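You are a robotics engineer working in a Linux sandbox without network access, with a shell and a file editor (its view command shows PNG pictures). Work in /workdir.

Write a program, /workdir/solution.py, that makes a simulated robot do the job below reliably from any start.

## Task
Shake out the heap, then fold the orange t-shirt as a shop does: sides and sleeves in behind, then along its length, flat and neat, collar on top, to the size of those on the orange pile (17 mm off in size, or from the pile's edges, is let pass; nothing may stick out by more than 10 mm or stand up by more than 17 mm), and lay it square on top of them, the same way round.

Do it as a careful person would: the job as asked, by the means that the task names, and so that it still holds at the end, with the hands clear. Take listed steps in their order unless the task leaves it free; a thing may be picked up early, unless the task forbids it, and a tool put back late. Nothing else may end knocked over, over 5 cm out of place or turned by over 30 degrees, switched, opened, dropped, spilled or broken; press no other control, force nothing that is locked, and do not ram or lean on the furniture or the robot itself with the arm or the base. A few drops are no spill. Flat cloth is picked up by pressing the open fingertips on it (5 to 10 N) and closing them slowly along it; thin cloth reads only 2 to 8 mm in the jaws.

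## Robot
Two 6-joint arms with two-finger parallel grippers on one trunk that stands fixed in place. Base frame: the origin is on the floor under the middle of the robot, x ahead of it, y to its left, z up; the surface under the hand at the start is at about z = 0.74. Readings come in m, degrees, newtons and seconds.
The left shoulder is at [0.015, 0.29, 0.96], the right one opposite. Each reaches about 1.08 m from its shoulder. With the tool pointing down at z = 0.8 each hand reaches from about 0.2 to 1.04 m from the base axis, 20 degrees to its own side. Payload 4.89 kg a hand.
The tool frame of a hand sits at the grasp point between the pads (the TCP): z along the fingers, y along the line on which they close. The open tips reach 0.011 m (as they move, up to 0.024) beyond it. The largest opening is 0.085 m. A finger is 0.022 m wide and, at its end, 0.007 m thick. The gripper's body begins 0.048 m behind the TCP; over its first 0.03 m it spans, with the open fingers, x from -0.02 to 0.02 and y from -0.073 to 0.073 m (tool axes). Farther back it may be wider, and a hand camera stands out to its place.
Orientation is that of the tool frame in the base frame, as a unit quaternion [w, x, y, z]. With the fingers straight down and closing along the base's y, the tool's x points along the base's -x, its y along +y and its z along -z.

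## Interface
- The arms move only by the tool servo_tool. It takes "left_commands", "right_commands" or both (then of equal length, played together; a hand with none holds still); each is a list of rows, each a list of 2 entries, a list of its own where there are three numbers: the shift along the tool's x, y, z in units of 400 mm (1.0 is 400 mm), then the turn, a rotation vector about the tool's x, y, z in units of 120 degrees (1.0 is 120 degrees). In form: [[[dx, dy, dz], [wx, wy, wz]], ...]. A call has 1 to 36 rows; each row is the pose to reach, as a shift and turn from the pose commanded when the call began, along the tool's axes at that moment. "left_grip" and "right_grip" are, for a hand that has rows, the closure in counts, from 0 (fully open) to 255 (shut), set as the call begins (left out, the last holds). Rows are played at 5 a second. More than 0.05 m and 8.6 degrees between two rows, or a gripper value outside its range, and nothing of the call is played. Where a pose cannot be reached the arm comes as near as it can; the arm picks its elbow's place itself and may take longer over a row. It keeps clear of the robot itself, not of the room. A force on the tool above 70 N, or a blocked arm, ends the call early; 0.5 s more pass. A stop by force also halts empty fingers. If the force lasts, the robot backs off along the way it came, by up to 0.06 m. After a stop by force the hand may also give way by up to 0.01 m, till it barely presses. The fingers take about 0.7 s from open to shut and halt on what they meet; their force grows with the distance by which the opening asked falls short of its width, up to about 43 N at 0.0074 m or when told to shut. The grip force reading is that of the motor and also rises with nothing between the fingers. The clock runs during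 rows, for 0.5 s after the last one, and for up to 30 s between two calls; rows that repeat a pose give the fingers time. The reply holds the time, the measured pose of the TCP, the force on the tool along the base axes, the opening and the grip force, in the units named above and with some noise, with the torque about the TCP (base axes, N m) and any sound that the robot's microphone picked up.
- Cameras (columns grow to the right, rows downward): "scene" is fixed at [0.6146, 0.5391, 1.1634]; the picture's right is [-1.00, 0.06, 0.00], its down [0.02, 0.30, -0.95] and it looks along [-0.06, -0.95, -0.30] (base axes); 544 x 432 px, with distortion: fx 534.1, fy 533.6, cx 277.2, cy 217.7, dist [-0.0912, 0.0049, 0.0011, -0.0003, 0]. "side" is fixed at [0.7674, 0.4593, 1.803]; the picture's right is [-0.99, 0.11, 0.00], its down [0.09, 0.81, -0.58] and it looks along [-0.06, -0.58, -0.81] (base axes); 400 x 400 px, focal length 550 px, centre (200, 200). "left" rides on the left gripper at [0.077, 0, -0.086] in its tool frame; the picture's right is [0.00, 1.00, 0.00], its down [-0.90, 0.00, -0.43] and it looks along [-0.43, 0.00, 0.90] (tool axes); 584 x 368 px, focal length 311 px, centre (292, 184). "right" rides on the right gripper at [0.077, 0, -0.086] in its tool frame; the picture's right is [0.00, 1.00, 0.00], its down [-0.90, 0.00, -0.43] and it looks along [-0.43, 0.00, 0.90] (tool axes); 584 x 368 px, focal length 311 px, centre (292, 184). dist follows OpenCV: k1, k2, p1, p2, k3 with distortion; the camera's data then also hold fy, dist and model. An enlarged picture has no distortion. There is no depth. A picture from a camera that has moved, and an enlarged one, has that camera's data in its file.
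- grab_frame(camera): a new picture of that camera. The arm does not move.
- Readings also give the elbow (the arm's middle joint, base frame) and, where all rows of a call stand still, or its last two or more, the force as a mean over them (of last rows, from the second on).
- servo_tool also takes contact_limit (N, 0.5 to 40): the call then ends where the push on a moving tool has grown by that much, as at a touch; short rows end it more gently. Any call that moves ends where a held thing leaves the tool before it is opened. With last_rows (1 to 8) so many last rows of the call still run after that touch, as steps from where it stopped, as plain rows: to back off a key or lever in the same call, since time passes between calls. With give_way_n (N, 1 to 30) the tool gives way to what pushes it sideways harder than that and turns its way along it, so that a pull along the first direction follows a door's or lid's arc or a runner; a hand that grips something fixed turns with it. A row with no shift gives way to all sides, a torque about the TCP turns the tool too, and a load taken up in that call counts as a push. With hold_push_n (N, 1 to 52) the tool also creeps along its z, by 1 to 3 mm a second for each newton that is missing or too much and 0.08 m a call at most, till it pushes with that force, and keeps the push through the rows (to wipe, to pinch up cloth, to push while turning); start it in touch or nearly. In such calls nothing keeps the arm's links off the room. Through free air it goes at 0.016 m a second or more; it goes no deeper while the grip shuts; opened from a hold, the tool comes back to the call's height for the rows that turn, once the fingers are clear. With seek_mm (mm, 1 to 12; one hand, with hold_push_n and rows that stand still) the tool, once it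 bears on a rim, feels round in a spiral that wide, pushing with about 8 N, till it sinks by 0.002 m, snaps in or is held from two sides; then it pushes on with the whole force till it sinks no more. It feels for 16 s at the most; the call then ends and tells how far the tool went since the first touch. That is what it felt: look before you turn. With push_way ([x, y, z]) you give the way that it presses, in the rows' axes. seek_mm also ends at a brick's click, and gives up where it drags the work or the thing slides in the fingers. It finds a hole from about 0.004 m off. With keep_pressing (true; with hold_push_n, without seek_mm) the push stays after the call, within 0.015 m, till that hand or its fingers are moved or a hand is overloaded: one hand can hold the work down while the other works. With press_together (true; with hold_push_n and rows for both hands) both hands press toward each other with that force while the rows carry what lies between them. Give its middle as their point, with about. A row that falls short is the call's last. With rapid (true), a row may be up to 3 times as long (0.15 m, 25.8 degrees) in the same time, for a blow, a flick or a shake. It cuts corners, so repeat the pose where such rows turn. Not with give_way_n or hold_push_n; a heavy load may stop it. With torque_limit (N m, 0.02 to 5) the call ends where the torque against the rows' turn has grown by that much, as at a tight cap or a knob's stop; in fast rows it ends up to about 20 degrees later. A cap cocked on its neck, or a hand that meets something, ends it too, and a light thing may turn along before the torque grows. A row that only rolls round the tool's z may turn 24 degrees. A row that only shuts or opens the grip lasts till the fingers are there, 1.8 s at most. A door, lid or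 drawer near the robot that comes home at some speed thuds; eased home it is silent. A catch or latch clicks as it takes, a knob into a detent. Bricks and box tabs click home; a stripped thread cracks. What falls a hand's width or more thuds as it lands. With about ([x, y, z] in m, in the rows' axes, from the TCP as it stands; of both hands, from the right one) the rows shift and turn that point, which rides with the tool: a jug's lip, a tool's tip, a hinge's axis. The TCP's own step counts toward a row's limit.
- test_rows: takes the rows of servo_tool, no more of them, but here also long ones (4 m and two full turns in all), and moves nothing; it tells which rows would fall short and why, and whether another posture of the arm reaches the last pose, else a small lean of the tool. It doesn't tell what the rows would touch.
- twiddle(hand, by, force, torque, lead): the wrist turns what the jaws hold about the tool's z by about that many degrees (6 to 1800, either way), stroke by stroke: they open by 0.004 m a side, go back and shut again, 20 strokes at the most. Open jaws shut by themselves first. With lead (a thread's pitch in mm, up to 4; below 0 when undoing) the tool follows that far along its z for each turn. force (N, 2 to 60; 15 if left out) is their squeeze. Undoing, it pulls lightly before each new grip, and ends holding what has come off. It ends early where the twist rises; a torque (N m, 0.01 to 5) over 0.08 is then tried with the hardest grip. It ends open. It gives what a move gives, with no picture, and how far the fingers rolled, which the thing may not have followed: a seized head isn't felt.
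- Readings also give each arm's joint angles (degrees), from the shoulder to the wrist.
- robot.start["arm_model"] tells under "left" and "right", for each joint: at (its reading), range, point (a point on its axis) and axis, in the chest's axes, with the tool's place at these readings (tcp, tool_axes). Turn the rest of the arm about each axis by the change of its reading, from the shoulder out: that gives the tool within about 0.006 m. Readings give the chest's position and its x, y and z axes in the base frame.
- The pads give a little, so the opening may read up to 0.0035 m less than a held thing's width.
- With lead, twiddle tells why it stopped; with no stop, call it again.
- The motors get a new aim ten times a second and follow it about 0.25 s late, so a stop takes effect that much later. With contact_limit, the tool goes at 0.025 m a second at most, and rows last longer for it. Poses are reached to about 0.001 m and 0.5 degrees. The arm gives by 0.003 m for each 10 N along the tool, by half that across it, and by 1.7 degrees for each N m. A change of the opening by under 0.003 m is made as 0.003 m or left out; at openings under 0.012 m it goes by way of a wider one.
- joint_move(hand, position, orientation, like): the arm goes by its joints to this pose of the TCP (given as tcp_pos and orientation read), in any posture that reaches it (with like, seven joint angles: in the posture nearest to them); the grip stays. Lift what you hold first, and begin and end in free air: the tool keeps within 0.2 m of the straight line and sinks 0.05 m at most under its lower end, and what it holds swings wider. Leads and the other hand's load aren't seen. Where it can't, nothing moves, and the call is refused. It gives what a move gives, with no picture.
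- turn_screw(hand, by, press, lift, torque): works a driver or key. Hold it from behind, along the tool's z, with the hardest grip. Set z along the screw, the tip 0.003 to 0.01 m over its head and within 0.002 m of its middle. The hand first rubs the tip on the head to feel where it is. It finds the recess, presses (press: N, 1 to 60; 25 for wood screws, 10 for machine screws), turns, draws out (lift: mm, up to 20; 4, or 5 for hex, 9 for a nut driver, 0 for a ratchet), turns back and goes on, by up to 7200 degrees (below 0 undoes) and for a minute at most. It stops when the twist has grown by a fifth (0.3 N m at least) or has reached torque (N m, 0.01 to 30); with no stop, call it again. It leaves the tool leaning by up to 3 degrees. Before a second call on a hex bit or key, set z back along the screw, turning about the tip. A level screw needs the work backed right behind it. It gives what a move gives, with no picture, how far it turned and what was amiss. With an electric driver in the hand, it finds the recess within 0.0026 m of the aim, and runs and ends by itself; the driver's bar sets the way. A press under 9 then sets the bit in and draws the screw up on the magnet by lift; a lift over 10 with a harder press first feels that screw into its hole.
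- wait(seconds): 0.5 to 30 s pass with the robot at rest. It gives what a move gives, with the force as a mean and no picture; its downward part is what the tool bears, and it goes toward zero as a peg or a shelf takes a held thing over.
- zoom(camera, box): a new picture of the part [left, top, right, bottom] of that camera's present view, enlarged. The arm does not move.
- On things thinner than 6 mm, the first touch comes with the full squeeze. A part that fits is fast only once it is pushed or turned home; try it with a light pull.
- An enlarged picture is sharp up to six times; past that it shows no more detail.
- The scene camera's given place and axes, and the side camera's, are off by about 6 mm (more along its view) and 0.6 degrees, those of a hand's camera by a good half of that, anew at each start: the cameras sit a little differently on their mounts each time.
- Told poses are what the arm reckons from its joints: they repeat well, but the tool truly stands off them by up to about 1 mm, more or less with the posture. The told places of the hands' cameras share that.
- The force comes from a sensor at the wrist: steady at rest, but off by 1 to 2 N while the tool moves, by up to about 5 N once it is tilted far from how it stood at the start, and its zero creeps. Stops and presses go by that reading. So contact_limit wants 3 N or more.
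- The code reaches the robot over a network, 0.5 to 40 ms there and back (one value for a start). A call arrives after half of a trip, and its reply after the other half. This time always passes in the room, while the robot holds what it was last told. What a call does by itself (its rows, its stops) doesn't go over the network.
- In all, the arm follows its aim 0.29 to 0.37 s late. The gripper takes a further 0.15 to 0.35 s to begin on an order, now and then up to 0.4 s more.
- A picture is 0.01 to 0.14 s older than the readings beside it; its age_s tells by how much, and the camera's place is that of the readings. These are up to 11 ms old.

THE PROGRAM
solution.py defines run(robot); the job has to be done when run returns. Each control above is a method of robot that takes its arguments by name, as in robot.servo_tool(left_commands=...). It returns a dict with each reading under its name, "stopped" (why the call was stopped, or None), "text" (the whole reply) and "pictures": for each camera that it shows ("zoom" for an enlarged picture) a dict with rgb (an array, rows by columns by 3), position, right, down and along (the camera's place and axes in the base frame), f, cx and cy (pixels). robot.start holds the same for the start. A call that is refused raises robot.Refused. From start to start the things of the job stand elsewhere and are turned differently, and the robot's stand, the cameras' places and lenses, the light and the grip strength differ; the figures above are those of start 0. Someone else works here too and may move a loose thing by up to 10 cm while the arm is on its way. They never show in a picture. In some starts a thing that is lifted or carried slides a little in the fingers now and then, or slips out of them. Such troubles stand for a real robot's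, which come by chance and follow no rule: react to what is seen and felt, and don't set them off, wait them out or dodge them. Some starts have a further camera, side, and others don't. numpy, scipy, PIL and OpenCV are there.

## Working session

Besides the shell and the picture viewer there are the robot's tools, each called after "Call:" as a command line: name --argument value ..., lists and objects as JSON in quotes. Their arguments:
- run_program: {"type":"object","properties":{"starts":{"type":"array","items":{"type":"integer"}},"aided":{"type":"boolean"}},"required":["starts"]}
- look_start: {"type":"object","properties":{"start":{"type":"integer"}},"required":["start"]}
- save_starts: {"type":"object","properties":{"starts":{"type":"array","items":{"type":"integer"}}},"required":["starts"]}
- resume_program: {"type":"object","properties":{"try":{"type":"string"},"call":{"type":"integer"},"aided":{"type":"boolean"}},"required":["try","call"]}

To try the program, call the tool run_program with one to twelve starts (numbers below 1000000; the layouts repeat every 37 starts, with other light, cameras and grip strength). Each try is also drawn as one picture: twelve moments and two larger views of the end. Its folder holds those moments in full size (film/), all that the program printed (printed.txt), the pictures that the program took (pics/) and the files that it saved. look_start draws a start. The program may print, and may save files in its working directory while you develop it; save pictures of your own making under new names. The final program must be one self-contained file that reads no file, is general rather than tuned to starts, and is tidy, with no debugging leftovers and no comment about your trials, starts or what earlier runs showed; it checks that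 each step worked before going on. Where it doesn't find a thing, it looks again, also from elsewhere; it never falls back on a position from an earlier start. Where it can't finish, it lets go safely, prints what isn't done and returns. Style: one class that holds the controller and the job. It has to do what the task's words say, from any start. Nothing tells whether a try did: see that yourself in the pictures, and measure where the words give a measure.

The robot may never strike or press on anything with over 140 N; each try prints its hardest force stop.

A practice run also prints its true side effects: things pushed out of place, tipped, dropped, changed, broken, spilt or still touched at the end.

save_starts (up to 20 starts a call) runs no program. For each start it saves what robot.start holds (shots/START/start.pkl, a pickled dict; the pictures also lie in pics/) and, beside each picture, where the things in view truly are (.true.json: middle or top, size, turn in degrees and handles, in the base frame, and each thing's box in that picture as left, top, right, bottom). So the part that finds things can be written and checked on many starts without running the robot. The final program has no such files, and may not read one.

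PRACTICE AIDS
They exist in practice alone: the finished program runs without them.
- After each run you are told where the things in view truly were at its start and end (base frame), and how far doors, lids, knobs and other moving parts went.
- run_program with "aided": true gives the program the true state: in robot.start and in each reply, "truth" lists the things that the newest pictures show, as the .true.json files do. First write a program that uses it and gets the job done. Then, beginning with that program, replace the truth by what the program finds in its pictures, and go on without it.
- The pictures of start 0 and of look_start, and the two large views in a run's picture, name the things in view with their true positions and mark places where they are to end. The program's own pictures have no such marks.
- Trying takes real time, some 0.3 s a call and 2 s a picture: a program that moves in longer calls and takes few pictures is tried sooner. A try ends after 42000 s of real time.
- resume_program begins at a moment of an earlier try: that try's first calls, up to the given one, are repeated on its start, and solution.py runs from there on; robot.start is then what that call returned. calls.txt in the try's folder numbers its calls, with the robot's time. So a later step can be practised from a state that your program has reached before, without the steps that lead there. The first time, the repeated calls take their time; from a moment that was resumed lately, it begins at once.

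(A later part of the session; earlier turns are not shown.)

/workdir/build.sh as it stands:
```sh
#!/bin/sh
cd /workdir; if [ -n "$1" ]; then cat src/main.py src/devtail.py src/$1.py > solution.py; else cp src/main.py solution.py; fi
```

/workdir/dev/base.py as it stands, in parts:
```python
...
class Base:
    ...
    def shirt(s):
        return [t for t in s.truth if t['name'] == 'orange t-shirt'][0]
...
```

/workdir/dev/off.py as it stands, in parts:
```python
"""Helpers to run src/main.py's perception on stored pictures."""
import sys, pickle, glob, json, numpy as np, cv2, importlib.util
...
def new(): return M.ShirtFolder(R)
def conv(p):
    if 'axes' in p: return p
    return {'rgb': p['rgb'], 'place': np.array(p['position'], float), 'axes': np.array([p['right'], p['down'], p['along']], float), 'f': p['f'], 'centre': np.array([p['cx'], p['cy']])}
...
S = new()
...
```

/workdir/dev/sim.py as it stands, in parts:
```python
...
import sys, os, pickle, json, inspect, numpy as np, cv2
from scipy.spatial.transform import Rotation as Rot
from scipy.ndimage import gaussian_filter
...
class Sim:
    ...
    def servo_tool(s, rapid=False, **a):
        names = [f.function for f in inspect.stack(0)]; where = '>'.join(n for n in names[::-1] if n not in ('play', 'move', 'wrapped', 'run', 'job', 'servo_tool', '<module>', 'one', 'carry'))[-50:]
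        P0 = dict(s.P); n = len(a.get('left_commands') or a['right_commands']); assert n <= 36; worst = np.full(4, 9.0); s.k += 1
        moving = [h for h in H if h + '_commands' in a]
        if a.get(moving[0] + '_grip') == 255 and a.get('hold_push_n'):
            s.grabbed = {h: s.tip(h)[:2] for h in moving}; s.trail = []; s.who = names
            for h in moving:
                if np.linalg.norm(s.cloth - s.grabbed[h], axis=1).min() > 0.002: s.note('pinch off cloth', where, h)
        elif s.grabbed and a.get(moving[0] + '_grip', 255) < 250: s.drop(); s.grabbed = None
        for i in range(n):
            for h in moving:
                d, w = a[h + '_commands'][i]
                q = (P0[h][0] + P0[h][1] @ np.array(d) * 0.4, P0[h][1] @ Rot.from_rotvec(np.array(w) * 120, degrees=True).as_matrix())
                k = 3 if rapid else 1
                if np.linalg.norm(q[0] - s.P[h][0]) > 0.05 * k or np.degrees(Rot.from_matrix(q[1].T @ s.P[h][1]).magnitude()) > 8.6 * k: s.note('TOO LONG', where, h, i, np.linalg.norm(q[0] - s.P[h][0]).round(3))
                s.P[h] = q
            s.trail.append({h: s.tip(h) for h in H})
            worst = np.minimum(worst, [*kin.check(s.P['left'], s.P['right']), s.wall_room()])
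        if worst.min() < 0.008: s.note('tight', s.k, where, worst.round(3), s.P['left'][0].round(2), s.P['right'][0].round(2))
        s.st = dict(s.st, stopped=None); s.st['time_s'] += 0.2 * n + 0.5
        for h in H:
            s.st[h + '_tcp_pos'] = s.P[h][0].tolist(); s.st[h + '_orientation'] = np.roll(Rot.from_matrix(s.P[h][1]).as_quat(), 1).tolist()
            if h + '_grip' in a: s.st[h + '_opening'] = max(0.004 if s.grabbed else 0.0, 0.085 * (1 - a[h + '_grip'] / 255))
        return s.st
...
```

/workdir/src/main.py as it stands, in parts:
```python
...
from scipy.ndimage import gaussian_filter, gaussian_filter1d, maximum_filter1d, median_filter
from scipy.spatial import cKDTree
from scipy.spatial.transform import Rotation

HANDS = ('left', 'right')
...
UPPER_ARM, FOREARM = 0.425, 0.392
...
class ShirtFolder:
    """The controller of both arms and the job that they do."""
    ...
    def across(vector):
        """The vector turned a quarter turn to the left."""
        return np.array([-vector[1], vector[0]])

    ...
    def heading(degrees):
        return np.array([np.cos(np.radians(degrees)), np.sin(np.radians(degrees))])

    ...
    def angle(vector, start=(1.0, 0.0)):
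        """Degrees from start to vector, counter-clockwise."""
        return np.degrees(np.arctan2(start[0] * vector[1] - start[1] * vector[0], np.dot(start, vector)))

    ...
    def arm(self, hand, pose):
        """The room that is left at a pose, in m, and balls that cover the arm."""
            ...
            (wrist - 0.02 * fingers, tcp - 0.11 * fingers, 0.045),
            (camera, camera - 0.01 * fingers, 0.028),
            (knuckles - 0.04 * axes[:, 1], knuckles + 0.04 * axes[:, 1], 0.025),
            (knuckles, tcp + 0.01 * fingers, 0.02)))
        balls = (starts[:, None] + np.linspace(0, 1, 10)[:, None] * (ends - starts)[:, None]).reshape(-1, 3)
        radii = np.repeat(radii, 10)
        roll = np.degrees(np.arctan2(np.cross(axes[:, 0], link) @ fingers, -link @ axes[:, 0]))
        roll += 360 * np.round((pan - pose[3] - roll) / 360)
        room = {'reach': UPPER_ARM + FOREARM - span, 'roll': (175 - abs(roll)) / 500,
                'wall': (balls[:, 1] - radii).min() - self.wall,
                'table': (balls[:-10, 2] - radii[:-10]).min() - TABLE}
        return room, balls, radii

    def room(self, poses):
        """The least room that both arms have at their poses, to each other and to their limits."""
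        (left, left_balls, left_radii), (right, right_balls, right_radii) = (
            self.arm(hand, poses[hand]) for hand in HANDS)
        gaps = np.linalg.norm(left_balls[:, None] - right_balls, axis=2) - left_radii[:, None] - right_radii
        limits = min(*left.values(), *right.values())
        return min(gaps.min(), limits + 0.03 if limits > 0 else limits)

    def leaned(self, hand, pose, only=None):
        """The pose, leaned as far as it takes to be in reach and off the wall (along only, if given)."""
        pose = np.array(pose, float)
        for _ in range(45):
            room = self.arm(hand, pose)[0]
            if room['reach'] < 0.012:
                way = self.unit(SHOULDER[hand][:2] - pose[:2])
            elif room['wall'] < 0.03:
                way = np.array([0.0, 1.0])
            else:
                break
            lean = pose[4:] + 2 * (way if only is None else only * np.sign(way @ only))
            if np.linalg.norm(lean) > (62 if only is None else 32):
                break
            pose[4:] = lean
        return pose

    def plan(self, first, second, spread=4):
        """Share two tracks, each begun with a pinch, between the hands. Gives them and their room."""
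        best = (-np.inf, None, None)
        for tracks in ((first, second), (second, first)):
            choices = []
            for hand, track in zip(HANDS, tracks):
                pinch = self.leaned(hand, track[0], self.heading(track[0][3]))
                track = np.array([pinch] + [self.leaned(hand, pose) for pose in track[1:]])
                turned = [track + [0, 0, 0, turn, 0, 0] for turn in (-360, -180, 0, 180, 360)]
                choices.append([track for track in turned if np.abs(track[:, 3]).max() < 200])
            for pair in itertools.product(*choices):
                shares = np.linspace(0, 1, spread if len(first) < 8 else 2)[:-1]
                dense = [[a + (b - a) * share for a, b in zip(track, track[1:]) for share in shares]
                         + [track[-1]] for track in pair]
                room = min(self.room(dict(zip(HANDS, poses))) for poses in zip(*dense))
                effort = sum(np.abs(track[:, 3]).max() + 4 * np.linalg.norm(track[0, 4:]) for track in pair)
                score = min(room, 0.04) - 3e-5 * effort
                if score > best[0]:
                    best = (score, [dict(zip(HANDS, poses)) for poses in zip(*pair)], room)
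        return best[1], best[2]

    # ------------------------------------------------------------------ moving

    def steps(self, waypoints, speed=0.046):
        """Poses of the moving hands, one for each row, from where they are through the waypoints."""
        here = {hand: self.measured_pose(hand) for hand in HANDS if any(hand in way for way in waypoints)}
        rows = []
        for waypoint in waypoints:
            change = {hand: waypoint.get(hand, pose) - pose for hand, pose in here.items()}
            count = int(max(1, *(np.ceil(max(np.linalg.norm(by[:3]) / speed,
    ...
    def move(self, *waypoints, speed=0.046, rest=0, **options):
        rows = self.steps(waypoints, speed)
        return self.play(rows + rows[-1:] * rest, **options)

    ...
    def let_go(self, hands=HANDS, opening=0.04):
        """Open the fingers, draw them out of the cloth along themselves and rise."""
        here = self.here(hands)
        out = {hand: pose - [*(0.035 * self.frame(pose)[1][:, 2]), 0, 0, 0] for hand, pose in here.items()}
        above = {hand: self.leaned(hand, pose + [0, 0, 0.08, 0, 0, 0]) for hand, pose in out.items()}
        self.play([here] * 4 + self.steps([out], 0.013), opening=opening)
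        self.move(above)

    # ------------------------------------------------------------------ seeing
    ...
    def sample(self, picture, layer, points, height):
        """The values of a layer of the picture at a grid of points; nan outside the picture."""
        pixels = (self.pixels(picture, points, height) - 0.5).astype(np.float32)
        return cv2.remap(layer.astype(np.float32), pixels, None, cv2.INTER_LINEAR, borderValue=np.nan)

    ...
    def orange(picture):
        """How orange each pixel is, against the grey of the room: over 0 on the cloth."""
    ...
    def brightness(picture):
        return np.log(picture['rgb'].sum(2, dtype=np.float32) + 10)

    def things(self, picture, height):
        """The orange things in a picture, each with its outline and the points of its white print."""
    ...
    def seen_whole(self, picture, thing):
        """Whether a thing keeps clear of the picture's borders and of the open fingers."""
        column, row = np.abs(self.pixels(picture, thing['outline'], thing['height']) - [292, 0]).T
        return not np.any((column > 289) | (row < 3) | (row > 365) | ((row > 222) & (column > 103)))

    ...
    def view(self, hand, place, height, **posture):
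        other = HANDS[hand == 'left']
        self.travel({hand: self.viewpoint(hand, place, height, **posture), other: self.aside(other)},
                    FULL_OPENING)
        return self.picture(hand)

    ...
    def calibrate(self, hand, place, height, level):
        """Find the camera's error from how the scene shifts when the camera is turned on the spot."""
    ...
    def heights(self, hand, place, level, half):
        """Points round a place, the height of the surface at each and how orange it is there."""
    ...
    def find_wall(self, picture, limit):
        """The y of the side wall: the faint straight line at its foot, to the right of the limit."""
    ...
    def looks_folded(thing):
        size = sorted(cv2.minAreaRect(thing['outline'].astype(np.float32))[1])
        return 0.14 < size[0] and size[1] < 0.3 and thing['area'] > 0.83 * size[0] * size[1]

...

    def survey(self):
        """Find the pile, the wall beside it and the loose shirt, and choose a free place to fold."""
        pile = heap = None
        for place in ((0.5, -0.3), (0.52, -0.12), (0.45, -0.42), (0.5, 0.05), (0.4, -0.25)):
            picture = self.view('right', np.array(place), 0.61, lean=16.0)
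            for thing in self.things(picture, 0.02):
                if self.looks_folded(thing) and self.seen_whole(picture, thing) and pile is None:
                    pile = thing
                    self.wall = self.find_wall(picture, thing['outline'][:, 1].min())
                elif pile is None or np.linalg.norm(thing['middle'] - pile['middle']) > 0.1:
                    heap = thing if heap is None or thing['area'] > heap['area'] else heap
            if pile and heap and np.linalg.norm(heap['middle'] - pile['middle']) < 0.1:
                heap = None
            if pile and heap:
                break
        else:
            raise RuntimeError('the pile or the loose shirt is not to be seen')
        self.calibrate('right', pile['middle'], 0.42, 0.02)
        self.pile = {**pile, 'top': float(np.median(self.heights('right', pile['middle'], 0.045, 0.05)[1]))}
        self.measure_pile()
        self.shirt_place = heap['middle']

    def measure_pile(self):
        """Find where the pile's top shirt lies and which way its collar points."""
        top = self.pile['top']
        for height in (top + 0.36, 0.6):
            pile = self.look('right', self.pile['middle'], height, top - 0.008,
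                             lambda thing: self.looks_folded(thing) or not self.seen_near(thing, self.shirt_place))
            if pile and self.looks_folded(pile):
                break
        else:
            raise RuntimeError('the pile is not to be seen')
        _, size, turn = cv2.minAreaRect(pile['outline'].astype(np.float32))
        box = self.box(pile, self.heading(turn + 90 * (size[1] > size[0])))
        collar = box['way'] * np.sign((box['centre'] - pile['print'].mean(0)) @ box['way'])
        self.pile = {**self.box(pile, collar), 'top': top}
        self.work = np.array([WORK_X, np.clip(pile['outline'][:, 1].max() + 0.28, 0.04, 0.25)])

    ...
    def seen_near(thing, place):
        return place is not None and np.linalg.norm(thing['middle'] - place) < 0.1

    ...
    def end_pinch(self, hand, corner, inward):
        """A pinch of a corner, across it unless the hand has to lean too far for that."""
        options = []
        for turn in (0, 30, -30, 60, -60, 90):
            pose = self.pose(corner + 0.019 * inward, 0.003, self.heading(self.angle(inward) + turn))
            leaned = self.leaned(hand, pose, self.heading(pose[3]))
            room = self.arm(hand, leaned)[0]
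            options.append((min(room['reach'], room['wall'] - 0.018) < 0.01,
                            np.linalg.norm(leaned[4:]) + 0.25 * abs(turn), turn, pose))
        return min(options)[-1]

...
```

View /tmp/a.png

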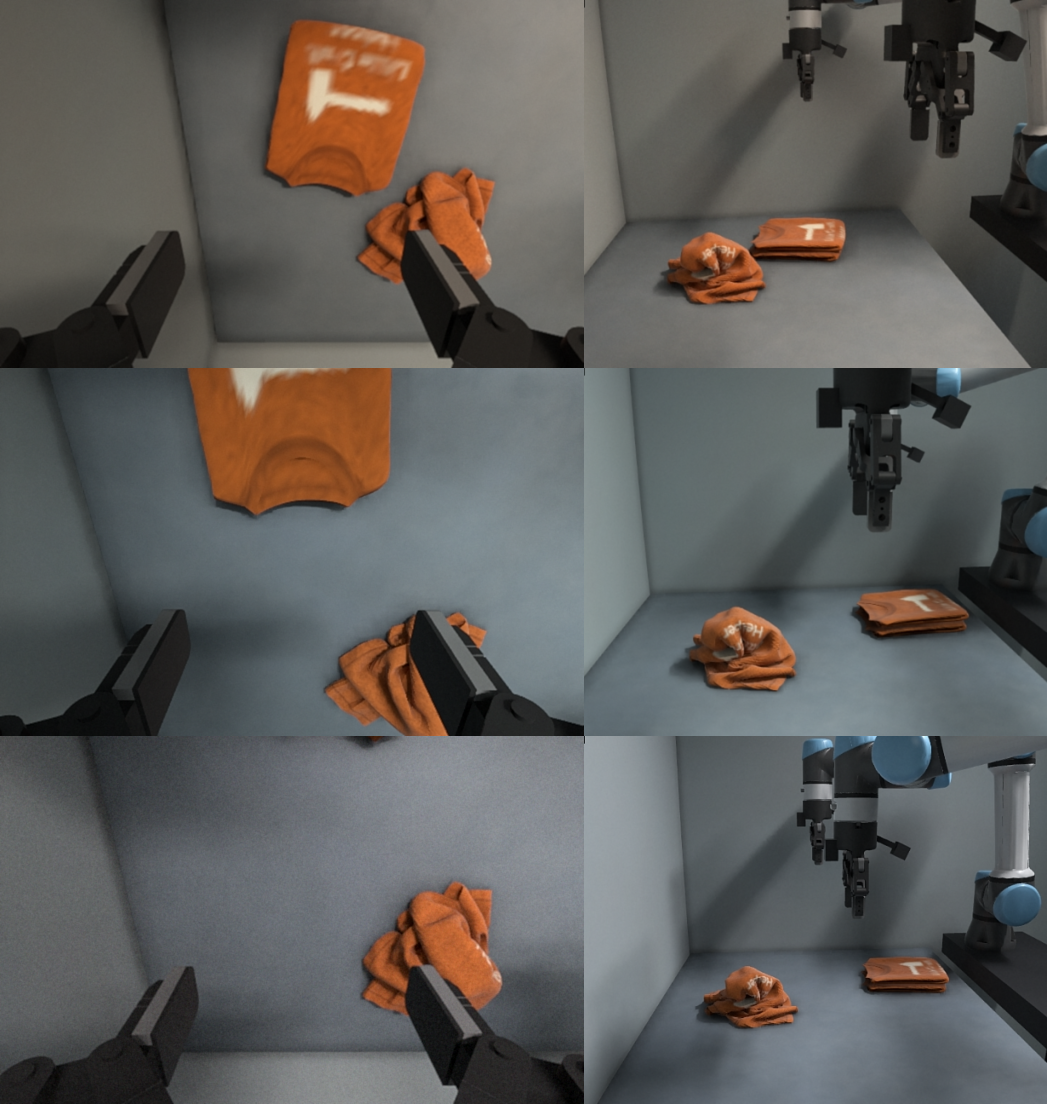

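```bash
cd /workdir && cat > /tmp/t4.py <<'EOF'
import sys; sys.path.insert(0,'/workdir/dev')
from sim import *
from scipy.ndimage import gaussian_filter1d
for n in (13,24,35):
    r=Sim(n); s=off.M.ShirtFolder(r)
    p=s.view('right',np.array([0.5,-0.3]),0.61,lean=16.0)
    print(n,[(t['middle'].round(2).tolist(),round(t['area'],3),bool(S.looks_folded(t)),S.seen_whole(p,t),np.round(cv2.minAreaRect(t['outline'].astype(np.float32))[1],3)) for t in S.things(p,0.02)])
W={}
for n in range(37):
    r=Sim(n); p=off.conv(r.start['pictures']['right'])
    x0=p['place'][0]
    xs,ys=np.arange(x0-0.02,x0+0.3,0.004),np.arange(-0.95,-0.5,0.002)
    pts=np.stack(np.meshgrid(xs,ys,indexing='ij'),-1)
    patch=S.sample(p,S.brightness(p),pts,0.0); patch[S.sample(p,S.orange(p),pts,0.0)>-0.1]=np.nan
    g=gaussian_filter1d(patch,6,axis=1,truncate=2)-gaussian_filter1d(patch,1.5,axis=1)
    d=np.percentile(np.nan_to_num(g),45,axis=0)
    W[n]=round(float(ys[d.argmax()]),3); print(n,W[n],d.max().round(3),'gap %.3f'%(r.pile[:,1].min()-W[n]),end=' | ')
print(W)
EOF
python3 /tmp/t4.py
```

```text
13 [([0.82, -0.24], 0.028, False, True, array([0.165, 0.231])), ([0.65, -0.41], 0.039, True, False, array([0.184, 0.223]))]
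24 [([0.72, -0.18], 0.029, False, False, array([0.169, 0.238])), ([0.37, -0.35], 0.035, True, False, array([0.202, 0.186]))]
35 [([0.77, -0.14], 0.029, False, False, array([0.166, 0.24 ])), ([0.37, -0.3], 0.037, True, False, array([0.186, 0.212]))]
0 -0.592 0.1 gap 0.084 | 1 -0.636 0.083 gap 0.170 | 2 -0.592 0.112 gap 0.221 | 3 -0.59 0.101 gap 0.215 | 4 -0.642 0.084 gap 0.115 | 5 -0.594 0.114 gap 0.064 | 6 -0.592 0.098 gap 0.105 | 7 -0.784 0.103 gap 0.134 | 8 -0.792 0.076 gap 0.049 | 9 -0.638 0.154 gap 0.061 | 10 -0.594 0.106 gap 0.080 | 11 -0.592 0.14 gap 0.086 | 12 -0.742 0.102 gap 0.130 | 13 -0.64 0.172 gap 0.119 | 14 -0.59 0.112 gap 0.051 | 15 -0.588 0.102 gap 0.096 | 16 -0.64 0.192 gap 0.047 | 17 -0.694 0.08 gap 0.194 | 18 -0.586 0.111 gap 0.228 | 19 -0.594 0.101 gap 0.065 | 20 -0.686 0.108 gap 0.125 | 21 -0.694 0.18 gap 0.202 | 22 -0.592 0.102 gap 0.086 | 23 -0.69 0.141 gap 0.203 | 24 -0.59 0.108 gap 0.140 | 25 -0.582 0.092 gap 0.094 | 26 -0.79 0.084 gap 0.100 | 27 -0.646 0.106 gap 0.194 | 28 -0.586 0.112 gap 0.102 | 29 -0.592 0.138 gap 0.048 | 30 -0.584 0.096 gap 0.060 | 31 -0.586 0.097 gap 0.139 | 32 -0.646 0.13 gap 0.045 | 33 -0.686 0.083 gap 0.150 | 34 -0.738 0.098 gap 0.119 | 35 -0.588 0.106 gap 0.193 | 36 -0.694 0.09 gap 0.117 | {0: -0.592, 1: -0.636, 2: -0.592, 3: -0.59, 4: -0.642, 5: -0.594, 6: -0.592, 7: -0.784, 8: -0.792, 9: -0.638, 10: -0.594, 11: -0.592, 12: -0.742, 13: -0.64, 14: -0.59, 15: -0.588, 16: -0.64, 17: -0.694, 18: -0.586, 19: -0.594, 20: -0.686, 21: -0.694, 22: -0.592, 23: -0.69, 24: -0.59, 25: -0.582, 26: -0.79, 27: -0.646, 28: -0.586, 29: -0.592, 30: -0.584, 31: -0.586, 32: -0.646, 33: -0.686, 34: -0.738, 35: -0.588, 36: -0.694}
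```

```bash
cd /workdir && python3 - <<'EOF'
s=open('dev/sim.py').read()
i=s.index('WALLS = '); j=s.index('\n',i)
s=s[:i]+"WALLS = {0: -0.592, 1: -0.636, 2: -0.592, 3: -0.59, 4: -0.642, 5: -0.594, 6: -0.592, 7: -0.784, 8: -0.792, 9: -0.638, 10: -0.594, 11: -0.592, 12: -0.742, 13: -0.64, 14: -0.59, 15: -0.588, 16: -0.64, 17: -0.694, 18: -0.586, 19: -0.594, 20: -0.686, 21: -0.694, 22: -0.592, 23: -0.69, 24: -0.59, 25: -0.582, 26: -0.79, 27: -0.646, 28: -0.586, 29: -0.592, 30: -0.584, 31: -0.586, 32: -0.646, 33: -0.686, 34: -0.738, 35: -0.588, 36: -0.694}"+s[j:]
s=s.replace("'<module>', 'one', 'carry')","'<module>', 'one', 'carry', '__init__', '_launch', '_bootstrap', 'worker', '_Popen', 'start', 'Pool', '_repopulate_pool', '_repopulate_pool_static')")
open('dev/sim.py','w').write(s)
EOF
cat > /tmp/t5.py <<'EOF'
import sys; sys.path.insert(0,'/workdir/dev')
from sim import *
from scipy.optimize import minimize
import itertools
def parts(s,P):
    (l,lb,lr),(r,rb,rr)=(s.arm(h,P[h]) for h in H)
    g=(np.linalg.norm(lb[:,None]-rb,axis=2)-lr[:,None]-rr); i=np.unravel_index(g.argmin(),g.shape)
    return np.array([g.min(),l['reach']+0.008,r['wall'],l['table'],l['roll']+0.01,r['roll']+0.01]),(i[0]//10,i[1]//10)
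for n in (0,5,7,8,9,10,12,13,14,16,19,20,26,29,30,32,34,36):
    r=Sim(n); s=off.new(); s.wall=r.wall+0.002; a=S.across(r.pw); out=[]
    for along,h in ((0.125,0.29),(-0.1,0.05)):
        best=None
        for yl,yr in itertools.product((90,-90),repeat=2):
            def poses(x): return {hd:np.array([*(r.pc+along*r.pw+sd*0.072*a),h,S.angle(r.pw)+y,*(x[k]*r.pw+x[k+1]*a)]) for hd,sd,y,k in (('left',1,yl,0),('right',-1,yr,2))}
            x0=np.array([0,24,0,14.])
            f=lambda x:1e7*(np.minimum(parts(s,poses(x))[0]-0.02,0)**2).sum()+((x-x0)**2*[.3,1,.3,1]).sum()*0.1
            o=minimize(f,x0,method='SLSQP')
            if best is None or o.fun<best[0]: best=(o.fun,yl,yr,o.x.round(0).tolist(),parts(s,poses(o.x))[0][:3].round(3).tolist(),o.nfev)
        out.append(best[1:])
    print(n,'dir %.0f'%S.angle(r.pw),*out)
EOF
OMP_NUM_THREADS=1 python3 /tmp/t5.py
```

```text
0 dir 16 (-90, 90, [0.0, 24.0, 0.0, 14.0], [0.071, 0.102, 0.048], 5) (-90, 90, [0.0, 24.0, 0.0, 14.0], [0.039, 0.211, 0.025], 5)
5 dir -9 (-90, 90, [-0.0, 24.0, -7.0, 22.0], [0.049, 0.02, 0.02], 217) (-90, 90, [0.0, 24.0, 0.0, 14.0], [0.073, 0.216, 0.035], 5)
7 dir -13 (-90, -90, [-28.0, 34.0, 0.0, 14.0], [0.039, 0.02, 0.092], 135) (-90, 90, [0.0, 24.0, 0.0, 14.0], [0.052, 0.107, 0.119], 5)
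8 dir 22 (-90, 90, [-14.0, 72.0, 0.0, 14.0], [0.111, -0.005, 0.071], 45) (-90, -90, [2.0, 57.0, 0.0, 14.0], [0.049, 0.009, 0.04], 166)
9 dir 23 (-90, 90, [0.0, 24.0, 0.0, 14.0], [0.053, 0.046, 0.056], 5) (-90, -90, [2.0, 25.0, -1.0, 14.0], [0.02, 0.124, 0.02], 263)
10 dir 25 (-90, 90, [0.0, 24.0, 0.0, 14.0], [0.063, 0.051, 0.065], 5) (-90, 90, [2.0, 25.0, 5.0, 18.0], [0.02, 0.147, 0.02], 170)
12 dir -16 (-90, -90, [-22.0, 30.0, 0.0, 14.0], [0.034, 0.02, 0.074], 131) (-90, 90, [0.0, 24.0, 0.0, 14.0], [0.073, 0.14, 0.126], 5)
13 dir -10 (-90, 90, [-43.0, 34.0, 0.0, 14.0], [0.104, 0.02, 0.027], 87) (-90, 90, [0.0, 24.0, 0.0, 14.0], [0.073, 0.096, 0.069], 5)
14 dir -9 (-90, 90, [-13.0, 28.0, -6.0, 28.0], [0.035, 0.02, 0.02], 228) (-90, 90, [0.0, 24.0, 0.0, 14.0], [0.073, 0.17, 0.022], 5)
16 dir 11 (90, 90, [-12.0, 32.0, 1.0, 16.0], [0.025, 0.02, 0.02], 349) (-90, -90, [-0.0, 26.0, -2.0, 17.0], [0.02, 0.105, 0.02], 194)
19 dir 30 (-90, 90, [0.0, 24.0, 0.0, 14.0], [0.054, 0.089, 0.066], 5) (-90, 90, [10.0, 27.0, 6.0, 20.0], [0.02, 0.161, 0.02], 272)
20 dir 28 (-90, 90, [0.0, 24.0, 0.0, 14.0], [0.049, 0.091, 0.13], 5) (-90, -90, [3.0, 25.0, -2.0, 13.0], [0.02, 0.147, 0.078], 219)
26 dir 33 (-90, -90, [1.0, 26.0, -0.0, 14.0], [0.02, 0.02, 0.148], 295) (-90, -90, [13.0, 25.0, -2.0, 10.0], [0.02, 0.033, 0.077], 514)
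29 dir 30 (-90, 90, [0.0, 24.0, 0.0, 14.0], [0.049, 0.121, 0.054], 5) (-90, -90, [12.0, 30.0, 6.0, 20.0], [0.02, 0.191, 0.02], 402)
30 dir 34 (-90, 90, [0.0, 24.0, 0.0, 14.0], [0.048, 0.135, 0.07], 5) (-90, 90, [15.0, 27.0, 5.0, 21.0], [0.02, 0.189, 0.02], 543)
32 dir 2 (90, -90, [-22.0, 36.0, 7.0, 24.0], [0.02, 0.02, 0.02], 200) (-90, -90, [-0.0, 24.0, -1.0, 15.0], [0.022, 0.09, 0.02], 291)
34 dir 11 (-90, 90, [0.0, 24.0, 0.0, 14.0], [0.053, 0.026, 0.103], 5) (-90, -90, [7.0, 25.0, -1.0, 13.0], [0.02, 0.125, 0.118], 383)
36 dir 13 (-90, 90, [-5.0, 27.0, 0.0, 14.0], [0.068, 0.02, 0.085], 166) (-90, 90, [0.0, 24.0, 0.0, 14.0], [0.035, 0.12, 0.057], 5)
```

```bash
cd /workdir && python3 - <<'EOF'
s=open('src/main.py').read()
def sub(a,b,new):
    global s
    i=s.index(a); j=s.index(b,i); s=s[:i]+new+s[j:]
def rep(a,b):
    global s
    assert s.count(a)==1,(a,s.count(a)); s=s.replace(a,b)
rep("from scipy.spatial import cKDTree\n","from scipy.optimize import minimize\n")
sub("    def room(self, poses):","    def leaned(",'''    def margins(self, poses):
        """The room that the arms have at their poses: to each other, then to each of their limits."""
        (left, left_balls, left_radii), (right, right_balls, right_radii) = (
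            self.arm(hand, poses[hand]) for hand in HANDS)
        gaps = cdist(left_balls, right_balls) - left_radii[:, None] - right_radii
        return np.array([gaps.min(), *left.values(), *right.values()])

    def room(self, poses):
        """The least room that the arms have, with a limit that is kept counting for more."""
        gap, *limits = self.margins(poses)
        return min(gap, min(limits) + 0.03 if min(limits) > 0 else min(limits))

    def eased(self, poses, pinching=False):
        """The poses of both hands, leaned as little as it takes to give both arms room."""
        def leaned(change):
            result = {}
            for hand, lean in zip(HANDS, change.reshape(2, 2)):
                way = self.heading(poses[hand][3])
                result[hand] = poses[hand] + [0, 0, 0, 0, *(way * (way @ lean) if pinching else lean)]
            return result

        def cost(change):
            return change @ change / 10 + 1e7 * np.sum(np.minimum(self.margins(leaned(change)) - 0.02, 0) ** 2)

        if self.margins(poses).min() > 0.015:
            return poses
        return leaned(minimize(cost, np.zeros(4), method='SLSQP', bounds=[(-45, 45)] * 4,
                               options={'maxiter': 25, 'ftol': 0.05}).x)

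''')
rep("from scipy.spatial.transform","from scipy.spatial.distance import cdist\nfrom scipy.spatial.transform")
rep("room = {'reach': UPPER_ARM + FOREARM - span, 'roll': (175 - abs(roll)) / 500,","room = {'reach': UPPER_ARM + FOREARM + 0.008 - span, 'roll': (180 - abs(roll)) / 500,")
rep("if room['reach'] < 0.012:","if room['reach'] < 0.02:")
rep("options.append((min(room['reach'], room['wall'] - 0.018) < 0.01,","options.append((min(room['reach'], room['wall'] - 0.01) < 0.018,")
sub("    def plan(self, first","    # ------------------------------------------------------------------ moving",'''    def plan(self, first, second):
        """Share two tracks, each begun with a pinch, between the hands. Gives the way and its room."""
        def rated(way):
            shares = np.linspace(0, 1, 4 if len(way) < 9 else 2)[:-1]
            room = min(map(self.room, [{hand: a[hand] + (b[hand] - a[hand]) * share for hand in HANDS}
                                       for a, b in zip(way, way[1:]) for share in shares] + way[-1:]))
            effort = sum(max(abs(poses[hand][3]) for poses in way) + 4 * np.linalg.norm(way[0][hand][4:])
                         for hand in HANDS)
            return min(room, 0.04) - 3e-5 * effort, way, room

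        options = []
        for tracks in ((first, second), (second, first)):
            choices = []
            for hand, track in zip(HANDS, tracks):
                pinch = self.leaned(hand, track[0], self.heading(track[0][3]))
                track = np.array([pinch] + [self.leaned(hand, pose) for pose in track[1:]])
                turned = [track + [0, 0, 0, turn, 0, 0] for turn in (-360, -180, 0, 180, 360)]
                choices.append([track for track in turned if np.abs(track[:, 3]).max() < 200])
            options += [rated([dict(zip(HANDS, poses)) for poses in zip(*pair)])
                        for pair in itertools.product(*choices)]
        options.sort(key=lambda option: -option[0])
        best = options[0]
        for _, way, _ in options[:3]:
            if best[2] < 0.012:
                eased = [self.eased(poses, pinching=poses is way[0]) for poses in way]
                best = max(best, rated(eased), key=lambda option: option[0])
        return best[1:]

''')
rep("""        self.move(above)
""","""        self.move(self.eased(above) if len(above) == 2 else above)
""")
sub("    def survey(self):","    def measure_pile(",'''    def survey(self):
        """Find the pile, the wall beside it and the loose shirt."""
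        for place in ((0.46, -0.3), (0.6, -0.3), (0.36, -0.33), (0.5, -0.1), (0.5, 0.1)):
            picture = self.view('right', np.array(place), 0.61, lean=16.0)
            for thing in self.things(picture, 0.02):
                if self.looks_folded(thing) and thing['print area'] > 1e-3 and self.pile is None:
                    self.pile = thing
                    self.wall = self.find_wall(picture, thing['outline'][:, 1].min())
                elif thing['area'] < 0.2 and not self.seen_near(thing, self.pile and self.pile['middle']):
                    self.shirt_place = thing['middle']
            if self.pile and self.seen_near(self.pile, self.shirt_place):
                self.shirt_place = None
            if self.pile and self.shirt_place is not None:
                break
        else:
            raise RuntimeError('the pile or the loose shirt is not to be seen')
        self.calibrate('right', self.pile['middle'], 0.42, 0.03)
        self.pile['top'] = float(np.median(self.heights('right', self.pile['middle'], 0.045, 0.05)[1]))
        self.measure_pile()

''')
open('src/main.py','w').write(s)
EOF
OMP_NUM_THREADS=1 OPENBLAS_NUM_THREADS=1 python3 dev/sim.py 2>&1 | cut -c1-170
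```

```text
L0 ok t=142 calls=114 pics=47 cpu=7 ext [-0.103 -0.091] [0.118 0.09 ] cal {'left': [0.1, 0.02], 'right': [0.08, -0.06]}
L1 ok t=141 calls=110 pics=45 cpu=7 ext [-0.104 -0.09 ] [0.117 0.092] cal {'left': [0.07, 0.02], 'right': [0.01, -0.02]}
L2 ok t=142 calls=110 pics=45 cpu=7 ext [-0.104 -0.09 ] [0.117 0.091] cal {'left': [-0.07, 0.03], 'right': [-0.06, -0.03]}
L3 ok t=141 calls=110 pics=45 cpu=7 ext [-0.105 -0.091] [0.117 0.09 ] cal {'left': [-0.01, -0.03], 'right': [0.02, -0.04]}
L4 ok t=141 calls=110 pics=45 cpu=6 ext [-0.104 -0.091] [0.12  0.094] cal {'left': [0.25, 0.02], 'right': [0.24, 0.01]}
L5 ok t=143 calls=114 pics=47 cpu=7 ext [-0.105 -0.09 ] [0.116 0.089] cal {'left': [-0.04, -0.02], 'right': [-0.0, 0.03]}
L6 ok t=142 calls=110 pics=45 cpu=6 ext [-0.104 -0.093] [0.122 0.097] cal {'left': [-0.39, -0.0], 'right': [-0.28, 0.02]}
L7 ok t=145 calls=110 pics=45 cpu=7 ext [-0.104 -0.091] [0.117 0.09 ] cal {'left': [-0.06, 0.02], 'right': [-0.01, -0.0]}
L8 FAIL the pile is out of reach in ['lay_on_pile'] t=125 calls=100 pics=43 cpu=7 ext [0.196 0.451] [0.467 0.702] cal {'left': [-0.08, 0.0], 'right': [-0.14, 0.05]}
L9 ok t=144 calls=112 pics=46 cpu=7 ext [-0.104 -0.092] [0.119 0.092] cal {'left': [-0.21, 0.0], 'right': [-0.16, -0.02]}
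L10 ok t=143 calls=112 pics=46 cpu=7 ext [-0.105 -0.09 ] [0.116 0.091] cal {'left': [-0.03, 0.02], 'right': [-0.07, 0.07]}
L11 ok t=145 calls=118 pics=49 cpu=9 ext [-0.104 -0.091] [0.12  0.092] cal {'left': [0.13, 0.03], 'right': [0.14, 0.01]}
L12 ok t=144 calls=110 pics=45 cpu=8 ext [-0.104 -0.091] [0.117 0.092] cal {'left': [0.11, 0.01], 'right': [0.16, 0.01]}
   tight 27 open_out>shake_out>pinch [0.008 0.091 0.035 0.205] [ 0.7  -0.23  0.78] [ 0.87 -0.35  0.78]
L13 ok t=142 calls=110 pics=45 cpu=8 ext [-0.105 -0.091] [0.116 0.091] cal {'left': [0.06, -0.06], 'right': [0.07, -0.0]}
L14 ok t=146 calls=118 pics=49 cpu=8 ext [-0.103 -0.093] [0.121 0.093] cal {'left': [-0.23, -0.03], 'right': [-0.11, 0.14]}
L15 ok t=142 calls=112 pics=46 cpu=8 ext [-0.104 -0.09 ] [0.117 0.093] cal {'left': [0.13, 0.0], 'right': [0.02, -0.05]}
L16 ok t=147 calls=118 pics=49 cpu=7 ext [-0.104 -0.089] [0.12  0.093] cal {'left': [0.14, 0.02], 'right': [0.06, -0.11]}
L17 ok t=142 calls=110 pics=45 cpu=7 ext [-0.105 -0.091] [0.117 0.092] cal {'left': [-0.1, -0.01], 'right': [-0.13, 0.01]}
L18 ok t=141 calls=110 pics=45 cpu=7 ext [-0.104 -0.091] [0.117 0.091] cal {'left': [0.09, 0.03], 'right': [0.12, -0.03]}
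L19 ok t=143 calls=114 pics=47 cpu=7 ext [-0.104 -0.091] [0.117 0.09 ] cal {'left': [0.08, 0.02], 'right': [0.07, 0.01]}
L20 ok t=142 calls=110 pics=45 cpu=7 ext [-0.104 -0.091] [0.119 0.093] cal {'left': [0.16, 0.04], 'right': [0.18, 0.06]}
L21 ok t=145 calls=110 pics=45 cpu=6 ext [-0.104 -0.092] [0.12  0.095] cal {'left': [-0.27, -0.01], 'right': [-0.22, -0.02]}
   tight 27 open_out>shake_out>pinch [0.008 0.084 0.052 0.148] [ 0.71 -0.24  0.78] [ 0.88 -0.36  0.78]
L22 ok t=141 calls=110 pics=45 cpu=7 ext [-0.104 -0.093] [0.118 0.092] cal {'left': [-0.09, 0.01], 'right': [-0.1, -0.06]}
L23 ok t=143 calls=110 pics=45 cpu=7 ext [-0.104 -0.091] [0.117 0.091] cal {'left': [-0.0, -0.02], 'right': [-0.06, -0.01]}
L24 ok t=141 calls=110 pics=45 cpu=6 ext [-0.104 -0.092] [0.119 0.093] cal {'left': [-0.22, -0.02], 'right': [-0.17, -0.05]}
L25 ok t=143 calls=114 pics=47 cpu=7 ext [-0.104 -0.091] [0.116 0.09 ] cal {'left': [-0.06, 0.01], 'right': [-0.03, 0.01]}
L26 ok t=144 calls=110 pics=45 cpu=7 ext [-0.104 -0.093] [0.12  0.093] cal {'left': [0.24, -0.02], 'right': [0.23, -0.04]}
L27 ok t=141 calls=110 pics=45 cpu=7 ext [-0.105 -0.09 ] [0.117 0.092] cal {'left': [0.07, -0.03], 'right': [0.05, -0.03]}
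L28 ok t=141 calls=110 pics=45 cpu=7 ext [-0.105 -0.09 ] [0.117 0.09 ] cal {'left': [0.03, -0.0], 'right': [0.02, 0.02]}
L29 ok t=148 calls=120 pics=50 cpu=8 ext [-0.103 -0.09 ] [0.117 0.089] cal {'left': [0.02, 0.02], 'right': [-0.02, 0.02]}
L30 ok t=144 calls=118 pics=49 cpu=8 ext [-0.105 -0.093] [0.119 0.092] cal {'left': [-0.18, -0.03], 'right': [-0.15, 0.06]}
L31 ok t=141 calls=110 pics=45 cpu=7 ext [-0.105 -0.091] [0.116 0.091] cal {'left': [0.07, -0.02], 'right': [0.04, 0.0]}
L32 ok t=147 calls=118 pics=49 cpu=7 ext [-0.104 -0.089] [0.117 0.092] cal {'left': [-0.03, 0.01], 'right': [-0.02, -0.03]}
L33 ok t=142 calls=110 pics=45 cpu=7 ext [-0.105 -0.091] [0.116 0.091] cal {'left': [0.05, -0.04], 'right': [0.1, 0.01]}
L34 ok t=144 calls=110 pics=45 cpu=7 ext [-0.104 -0.092] [0.122 0.096] cal {'left': [0.33, 0.02], 'right': [0.34, -0.07]}
L35 ok t=141 calls=110 pics=45 cpu=7 ext [-0.104 -0.091] [0.119 0.093] cal {'left': [0.18, 0.04], 'right': [0.23, 0.03]}
L36 ok t=142 calls=110 pics=45 cpu=7 ext [-0.104 -0.09 ] [0.117 0.09 ] cal {'left': [0.01, -0.02], 'right': [0.0, -0.05]}
```

```bash
cd /workdir && cat > /tmp/t6.py <<'EOF'
import sys; sys.path.insert(0,'/workdir/dev')
from sim import *
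from scipy.ndimage import gaussian_filter1d
W={}
for n in range(37):
    r=Sim(n); p=off.conv(r.start['pictures']['left'])
    y0=p['place'][1]
    ys,xs=np.arange(y0-0.1,y0+0.1,0.004),np.arange(0.85,1.3,0.002)
    pts=np.stack(np.meshgrid(xs,ys,indexing='ij'),-1)
    patch=S.sample(p,S.brightness(p),pts,0.0); patch[S.sample(p,S.orange(p),pts,0.0)>-0.1]=np.nan
    g=np.abs(gaussian_filter1d(patch,1.5,axis=0,order=1))
    d=np.percentile(np.nan_to_num(g),45,axis=1)
    W[n]=round(float(xs[d.argmax()]),3); print(n,W[n],d.max().round(3),'gap %.3f'%(W[n]-r.cloth[:,0].max()),end=' | ')
EOF
python3 /tmp/t6.py
```

```text
0 0.994 0.055 gap 0.171 | 1 1.04 0.071 gap 0.170 | 2 0.99 0.074 gap 0.128 | 3 1.002 0.047 gap 0.168 | 4 0.996 0.058 gap 0.151 | 5 0.994 0.057 gap 0.234 | 6 1.086 0.058 gap 0.149 | 7 0.998 0.057 gap 0.181 | 8 1.03 0.005 gap 0.092 | 9 0.862 0.007 gap -0.031 | 10 1.096 0.048 gap 0.163 | 11 1.006 0.072 gap 0.135 | 12 1.042 0.054 gap 0.134 | 13 1.126 0.06 gap 0.165 | 14 0.992 0.059 gap 0.184 | 15 0.982 0.044 gap 0.112 | 16 1.008 0.051 gap 0.169 | 17 1.09 0.088 gap 0.157 | 18 1.0 0.059 gap 0.152 | 19 1.054 0.064 gap 0.176 | 20 1.046 0.058 gap 0.158 | 21 1.044 0.06 gap 0.127 | 22 0.992 0.045 gap 0.138 | 23 1.094 0.053 gap 0.182 | 24 0.988 0.059 gap 0.167 | 25 1.106 0.061 gap 0.180 | 26 0.996 0.069 gap 0.170 | 27 1.048 0.052 gap 0.147 | 28 1.008 0.056 gap 0.165 | 29 1.008 0.065 gap 0.198 | 30 0.998 0.056 gap 0.148 | 31 0.984 0.058 gap 0.237 | 32 1.036 0.054 gap 0.160 | 33 1.072 0.013 gap 0.158 | 34 1.032 0.067 gap 0.112 | 35 0.986 0.062 gap 0.102 | 36 1.002 0.005 gap 0.083 | 
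```

```bash
cd /workdir && ./build.sh x1 && python3 -c "import ast;ast.parse(open('solution.py').read())"
```

```text
(no output)
```

Call:
run_program --starts '[1,2,7,13,29,31]' --aided true

```text
start 1: the program ran to its end; ended at 146 s after 104 calls; force stops 0; side effects: none; picture: runs/011_start1/film.png
truly, at the start (base frame, m): orange t-shirt middle [0.775, -0.262, 0.772], its own corners (two of the hem, then the upper outer ends) [[0.696, -0.251, 0.741], [0.769, -0.258, 0.741], [0.804, -0.369, 0.741], [0.736, -0.176, 0.741]], the middle of its top edge [0.852, -0.301, 0.745], 21% lying open; folded orange t-shirt middle [0.432, -0.374, 0.771], turned -91.0 degrees; folded orange t-shirt middle [0.442, -0.372, 0.75], turned -94.0 degrees
truly, at the end (base frame, m): orange t-shirt middle [0.617, 0.038, 0.748], its own corners (two of the hem, then the upper outer ends) [[0.827, 0.082, 0.772], [0.807, -0.093, 0.746], [0.529, -0.15, 0.749], [0.484, 0.127, 0.746]], the middle of its top edge [0.424, 0.079, 0.742], 70% lying open; folded orange t-shirt middle [0.432, -0.374, 0.771], turned -91.0 degrees; folded orange t-shirt middle [0.442, -0.372, 0.75], turned -94.0 degrees
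Not done: the shirt is not folded neatly.

start 2: the program ran to its end; ended at 190 s after 123 calls; force stops 0; side effects: none; picture: runs/011_start2/film.png
truly, at the start (base frame, m): orange t-shirt middle [0.763, -0.206, 0.772], its own corners (two of the hem, then the upper outer ends) [[0.684, -0.202, 0.741], [0.757, -0.201, 0.741], [0.802, -0.309, 0.741], [0.716, -0.124, 0.741]], the middle of its top edge [0.844, -0.236, 0.745], 21% lying open; folded orange t-shirt middle [0.443, -0.255, 0.771], turned -73.0 degrees; folded orange t-shirt middle [0.452, -0.244, 0.75], turned -75.0 degrees
truly, at the end (base frame, m): orange t-shirt middle [0.434, -0.259, 0.791], its own corners (two of the hem, then the upper outer ends) [[0.508, -0.211, 0.8], [0.507, -0.282, 0.797], [0.464, -0.293, 0.791], [0.426, -0.212, 0.795]], the middle of its top edge [0.531, -0.229, 0.784], 25% lying open; folded orange t-shirt middle [0.49, -0.236, 0.771], turned -73.0 degrees; folded orange t-shirt middle [0.483, -0.23, 0.75], turned -77.0 degrees

start 7: the program ran to its end; ended at 251 s after 155 calls; force stops 0; side effects: none; picture: runs/011_start7/film.png
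truly, at the start (base frame, m): orange t-shirt middle [0.721, -0.31, 0.772], its own corners (two of the hem, then the upper outer ends) [[0.642, -0.3, 0.741], [0.715, -0.305, 0.741], [0.751, -0.416, 0.741], [0.681, -0.224, 0.741]], the middle of its top edge [0.799, -0.348, 0.745], 21% lying open; folded orange t-shirt middle [0.426, -0.54, 0.771], turned -103.0 degrees; folded orange t-shirt middle [0.435, -0.54, 0.75], turned -106.0 degrees
truly, at the end (base frame, m): orange t-shirt middle [0.4, -0.526, 0.796], its own corners (two of the hem, then the upper outer ends) [[0.468, -0.519, 0.799], [0.489, -0.622, 0.792], [0.377, -0.549, 0.79], [0.425, -0.545, 0.793]], the middle of its top edge [0.493, -0.559, 0.789], 26% lying open; folded orange t-shirt middle [0.432, -0.541, 0.771], turned -102.0 degrees; folded orange t-shirt middle [0.441, -0.542, 0.75], turned -105.0 degrees

start 13: the program ran to its end; ended at 243 s after 153 calls; force stops 0; side effects: none; picture: runs/011_start13/film.png
truly, at the start (base frame, m): orange t-shirt middle [0.851, -0.253, 0.772], its own corners (two of the hem, then the upper outer ends) [[0.773, -0.267, 0.741], [0.844, -0.251, 0.741], [0.911, -0.346, 0.741], [0.788, -0.183, 0.741]], the middle of its top edge [0.937, -0.267, 0.745], 21% lying open; folded orange t-shirt middle [0.663, -0.415, 0.771], turned -100.0 degrees; folded orange t-shirt middle [0.673, -0.417, 0.75], turned -103.0 degrees
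truly, at the end (base frame, m): orange t-shirt middle [0.647, -0.411, 0.796], its own corners (two of the hem, then the upper outer ends) [[0.753, -0.369, 0.792], [0.723, -0.519, 0.791], [0.644, -0.47, 0.795], [0.677, -0.387, 0.797]], the middle of its top edge [0.743, -0.433, 0.785], 27% lying open; folded orange t-shirt middle [0.663, -0.414, 0.771], turned -100.0 degrees; folded orange t-shirt middle [0.673, -0.417, 0.75], turned -103.0 degrees

start 29: the program ran to its end; ended at 208 s after 140 calls; force stops 0; side effects: none; picture: runs/011_start29/film.png
truly, at the start (base frame, m): orange t-shirt middle [0.699, -0.098, 0.772], its own corners (two of the hem, then the upper outer ends) [[0.621, -0.114, 0.741], [0.691, -0.096, 0.741], [0.762, -0.189, 0.741], [0.633, -0.03, 0.741]], the middle of its top edge [0.785, -0.109, 0.745], 20% lying open; folded orange t-shirt middle [0.473, -0.415, 0.771], turned -60.0 degrees; folded orange t-shirt middle [0.479, -0.411, 0.75], turned -62.0 degrees
truly, at the end (base frame, m): orange t-shirt middle [0.609, 0.013, 0.748], its own corners (two of the hem, then the upper outer ends) [[0.806, 0.066, 0.773], [0.805, -0.099, 0.759], [0.532, -0.113, 0.748], [0.595, 0.131, 0.759]], the middle of its top edge [0.409, 0.042, 0.742], 66% lying open; folded orange t-shirt middle [0.473, -0.415, 0.771], turned -60.0 degrees; folded orange t-shirt middle [0.479, -0.411, 0.75], turned -62.0 degrees
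Not done: the shirt is not folded neatly.

start 31: the program ran to its end; ended at 223 s after 147 calls; force stops 0; side effects: none; picture: runs/011_start31/film.png
truly, at the start (base frame, m): orange t-shirt middle [0.655, -0.113, 0.772], its own corners (two of the hem, then the upper outer ends) [[0.578, -0.094, 0.741], [0.649, -0.108, 0.741], [0.672, -0.222, 0.741], [0.625, -0.023, 0.741]], the middle of its top edge [0.728, -0.16, 0.745], 21% lying open; folded orange t-shirt middle [0.419, -0.319, 0.771], turned -121.0 degrees; folded orange t-shirt middle [0.427, -0.316, 0.75], turned -124.0 degrees
truly, at the end (base frame, m): orange t-shirt middle [0.4, -0.306, 0.797], its own corners (two of the hem, then the upper outer ends) [[0.505, -0.287, 0.795], [0.448, -0.376, 0.789], [0.402, -0.318, 0.798], [0.428, -0.348, 0.799]], the middle of its top edge [0.483, -0.364, 0.783], 27% lying open; folded orange t-shirt middle [0.417, -0.318, 0.771], turned -121.0 degrees; folded orange t-shirt middle [0.426, -0.316, 0.75], turned -124.0 degrees
```

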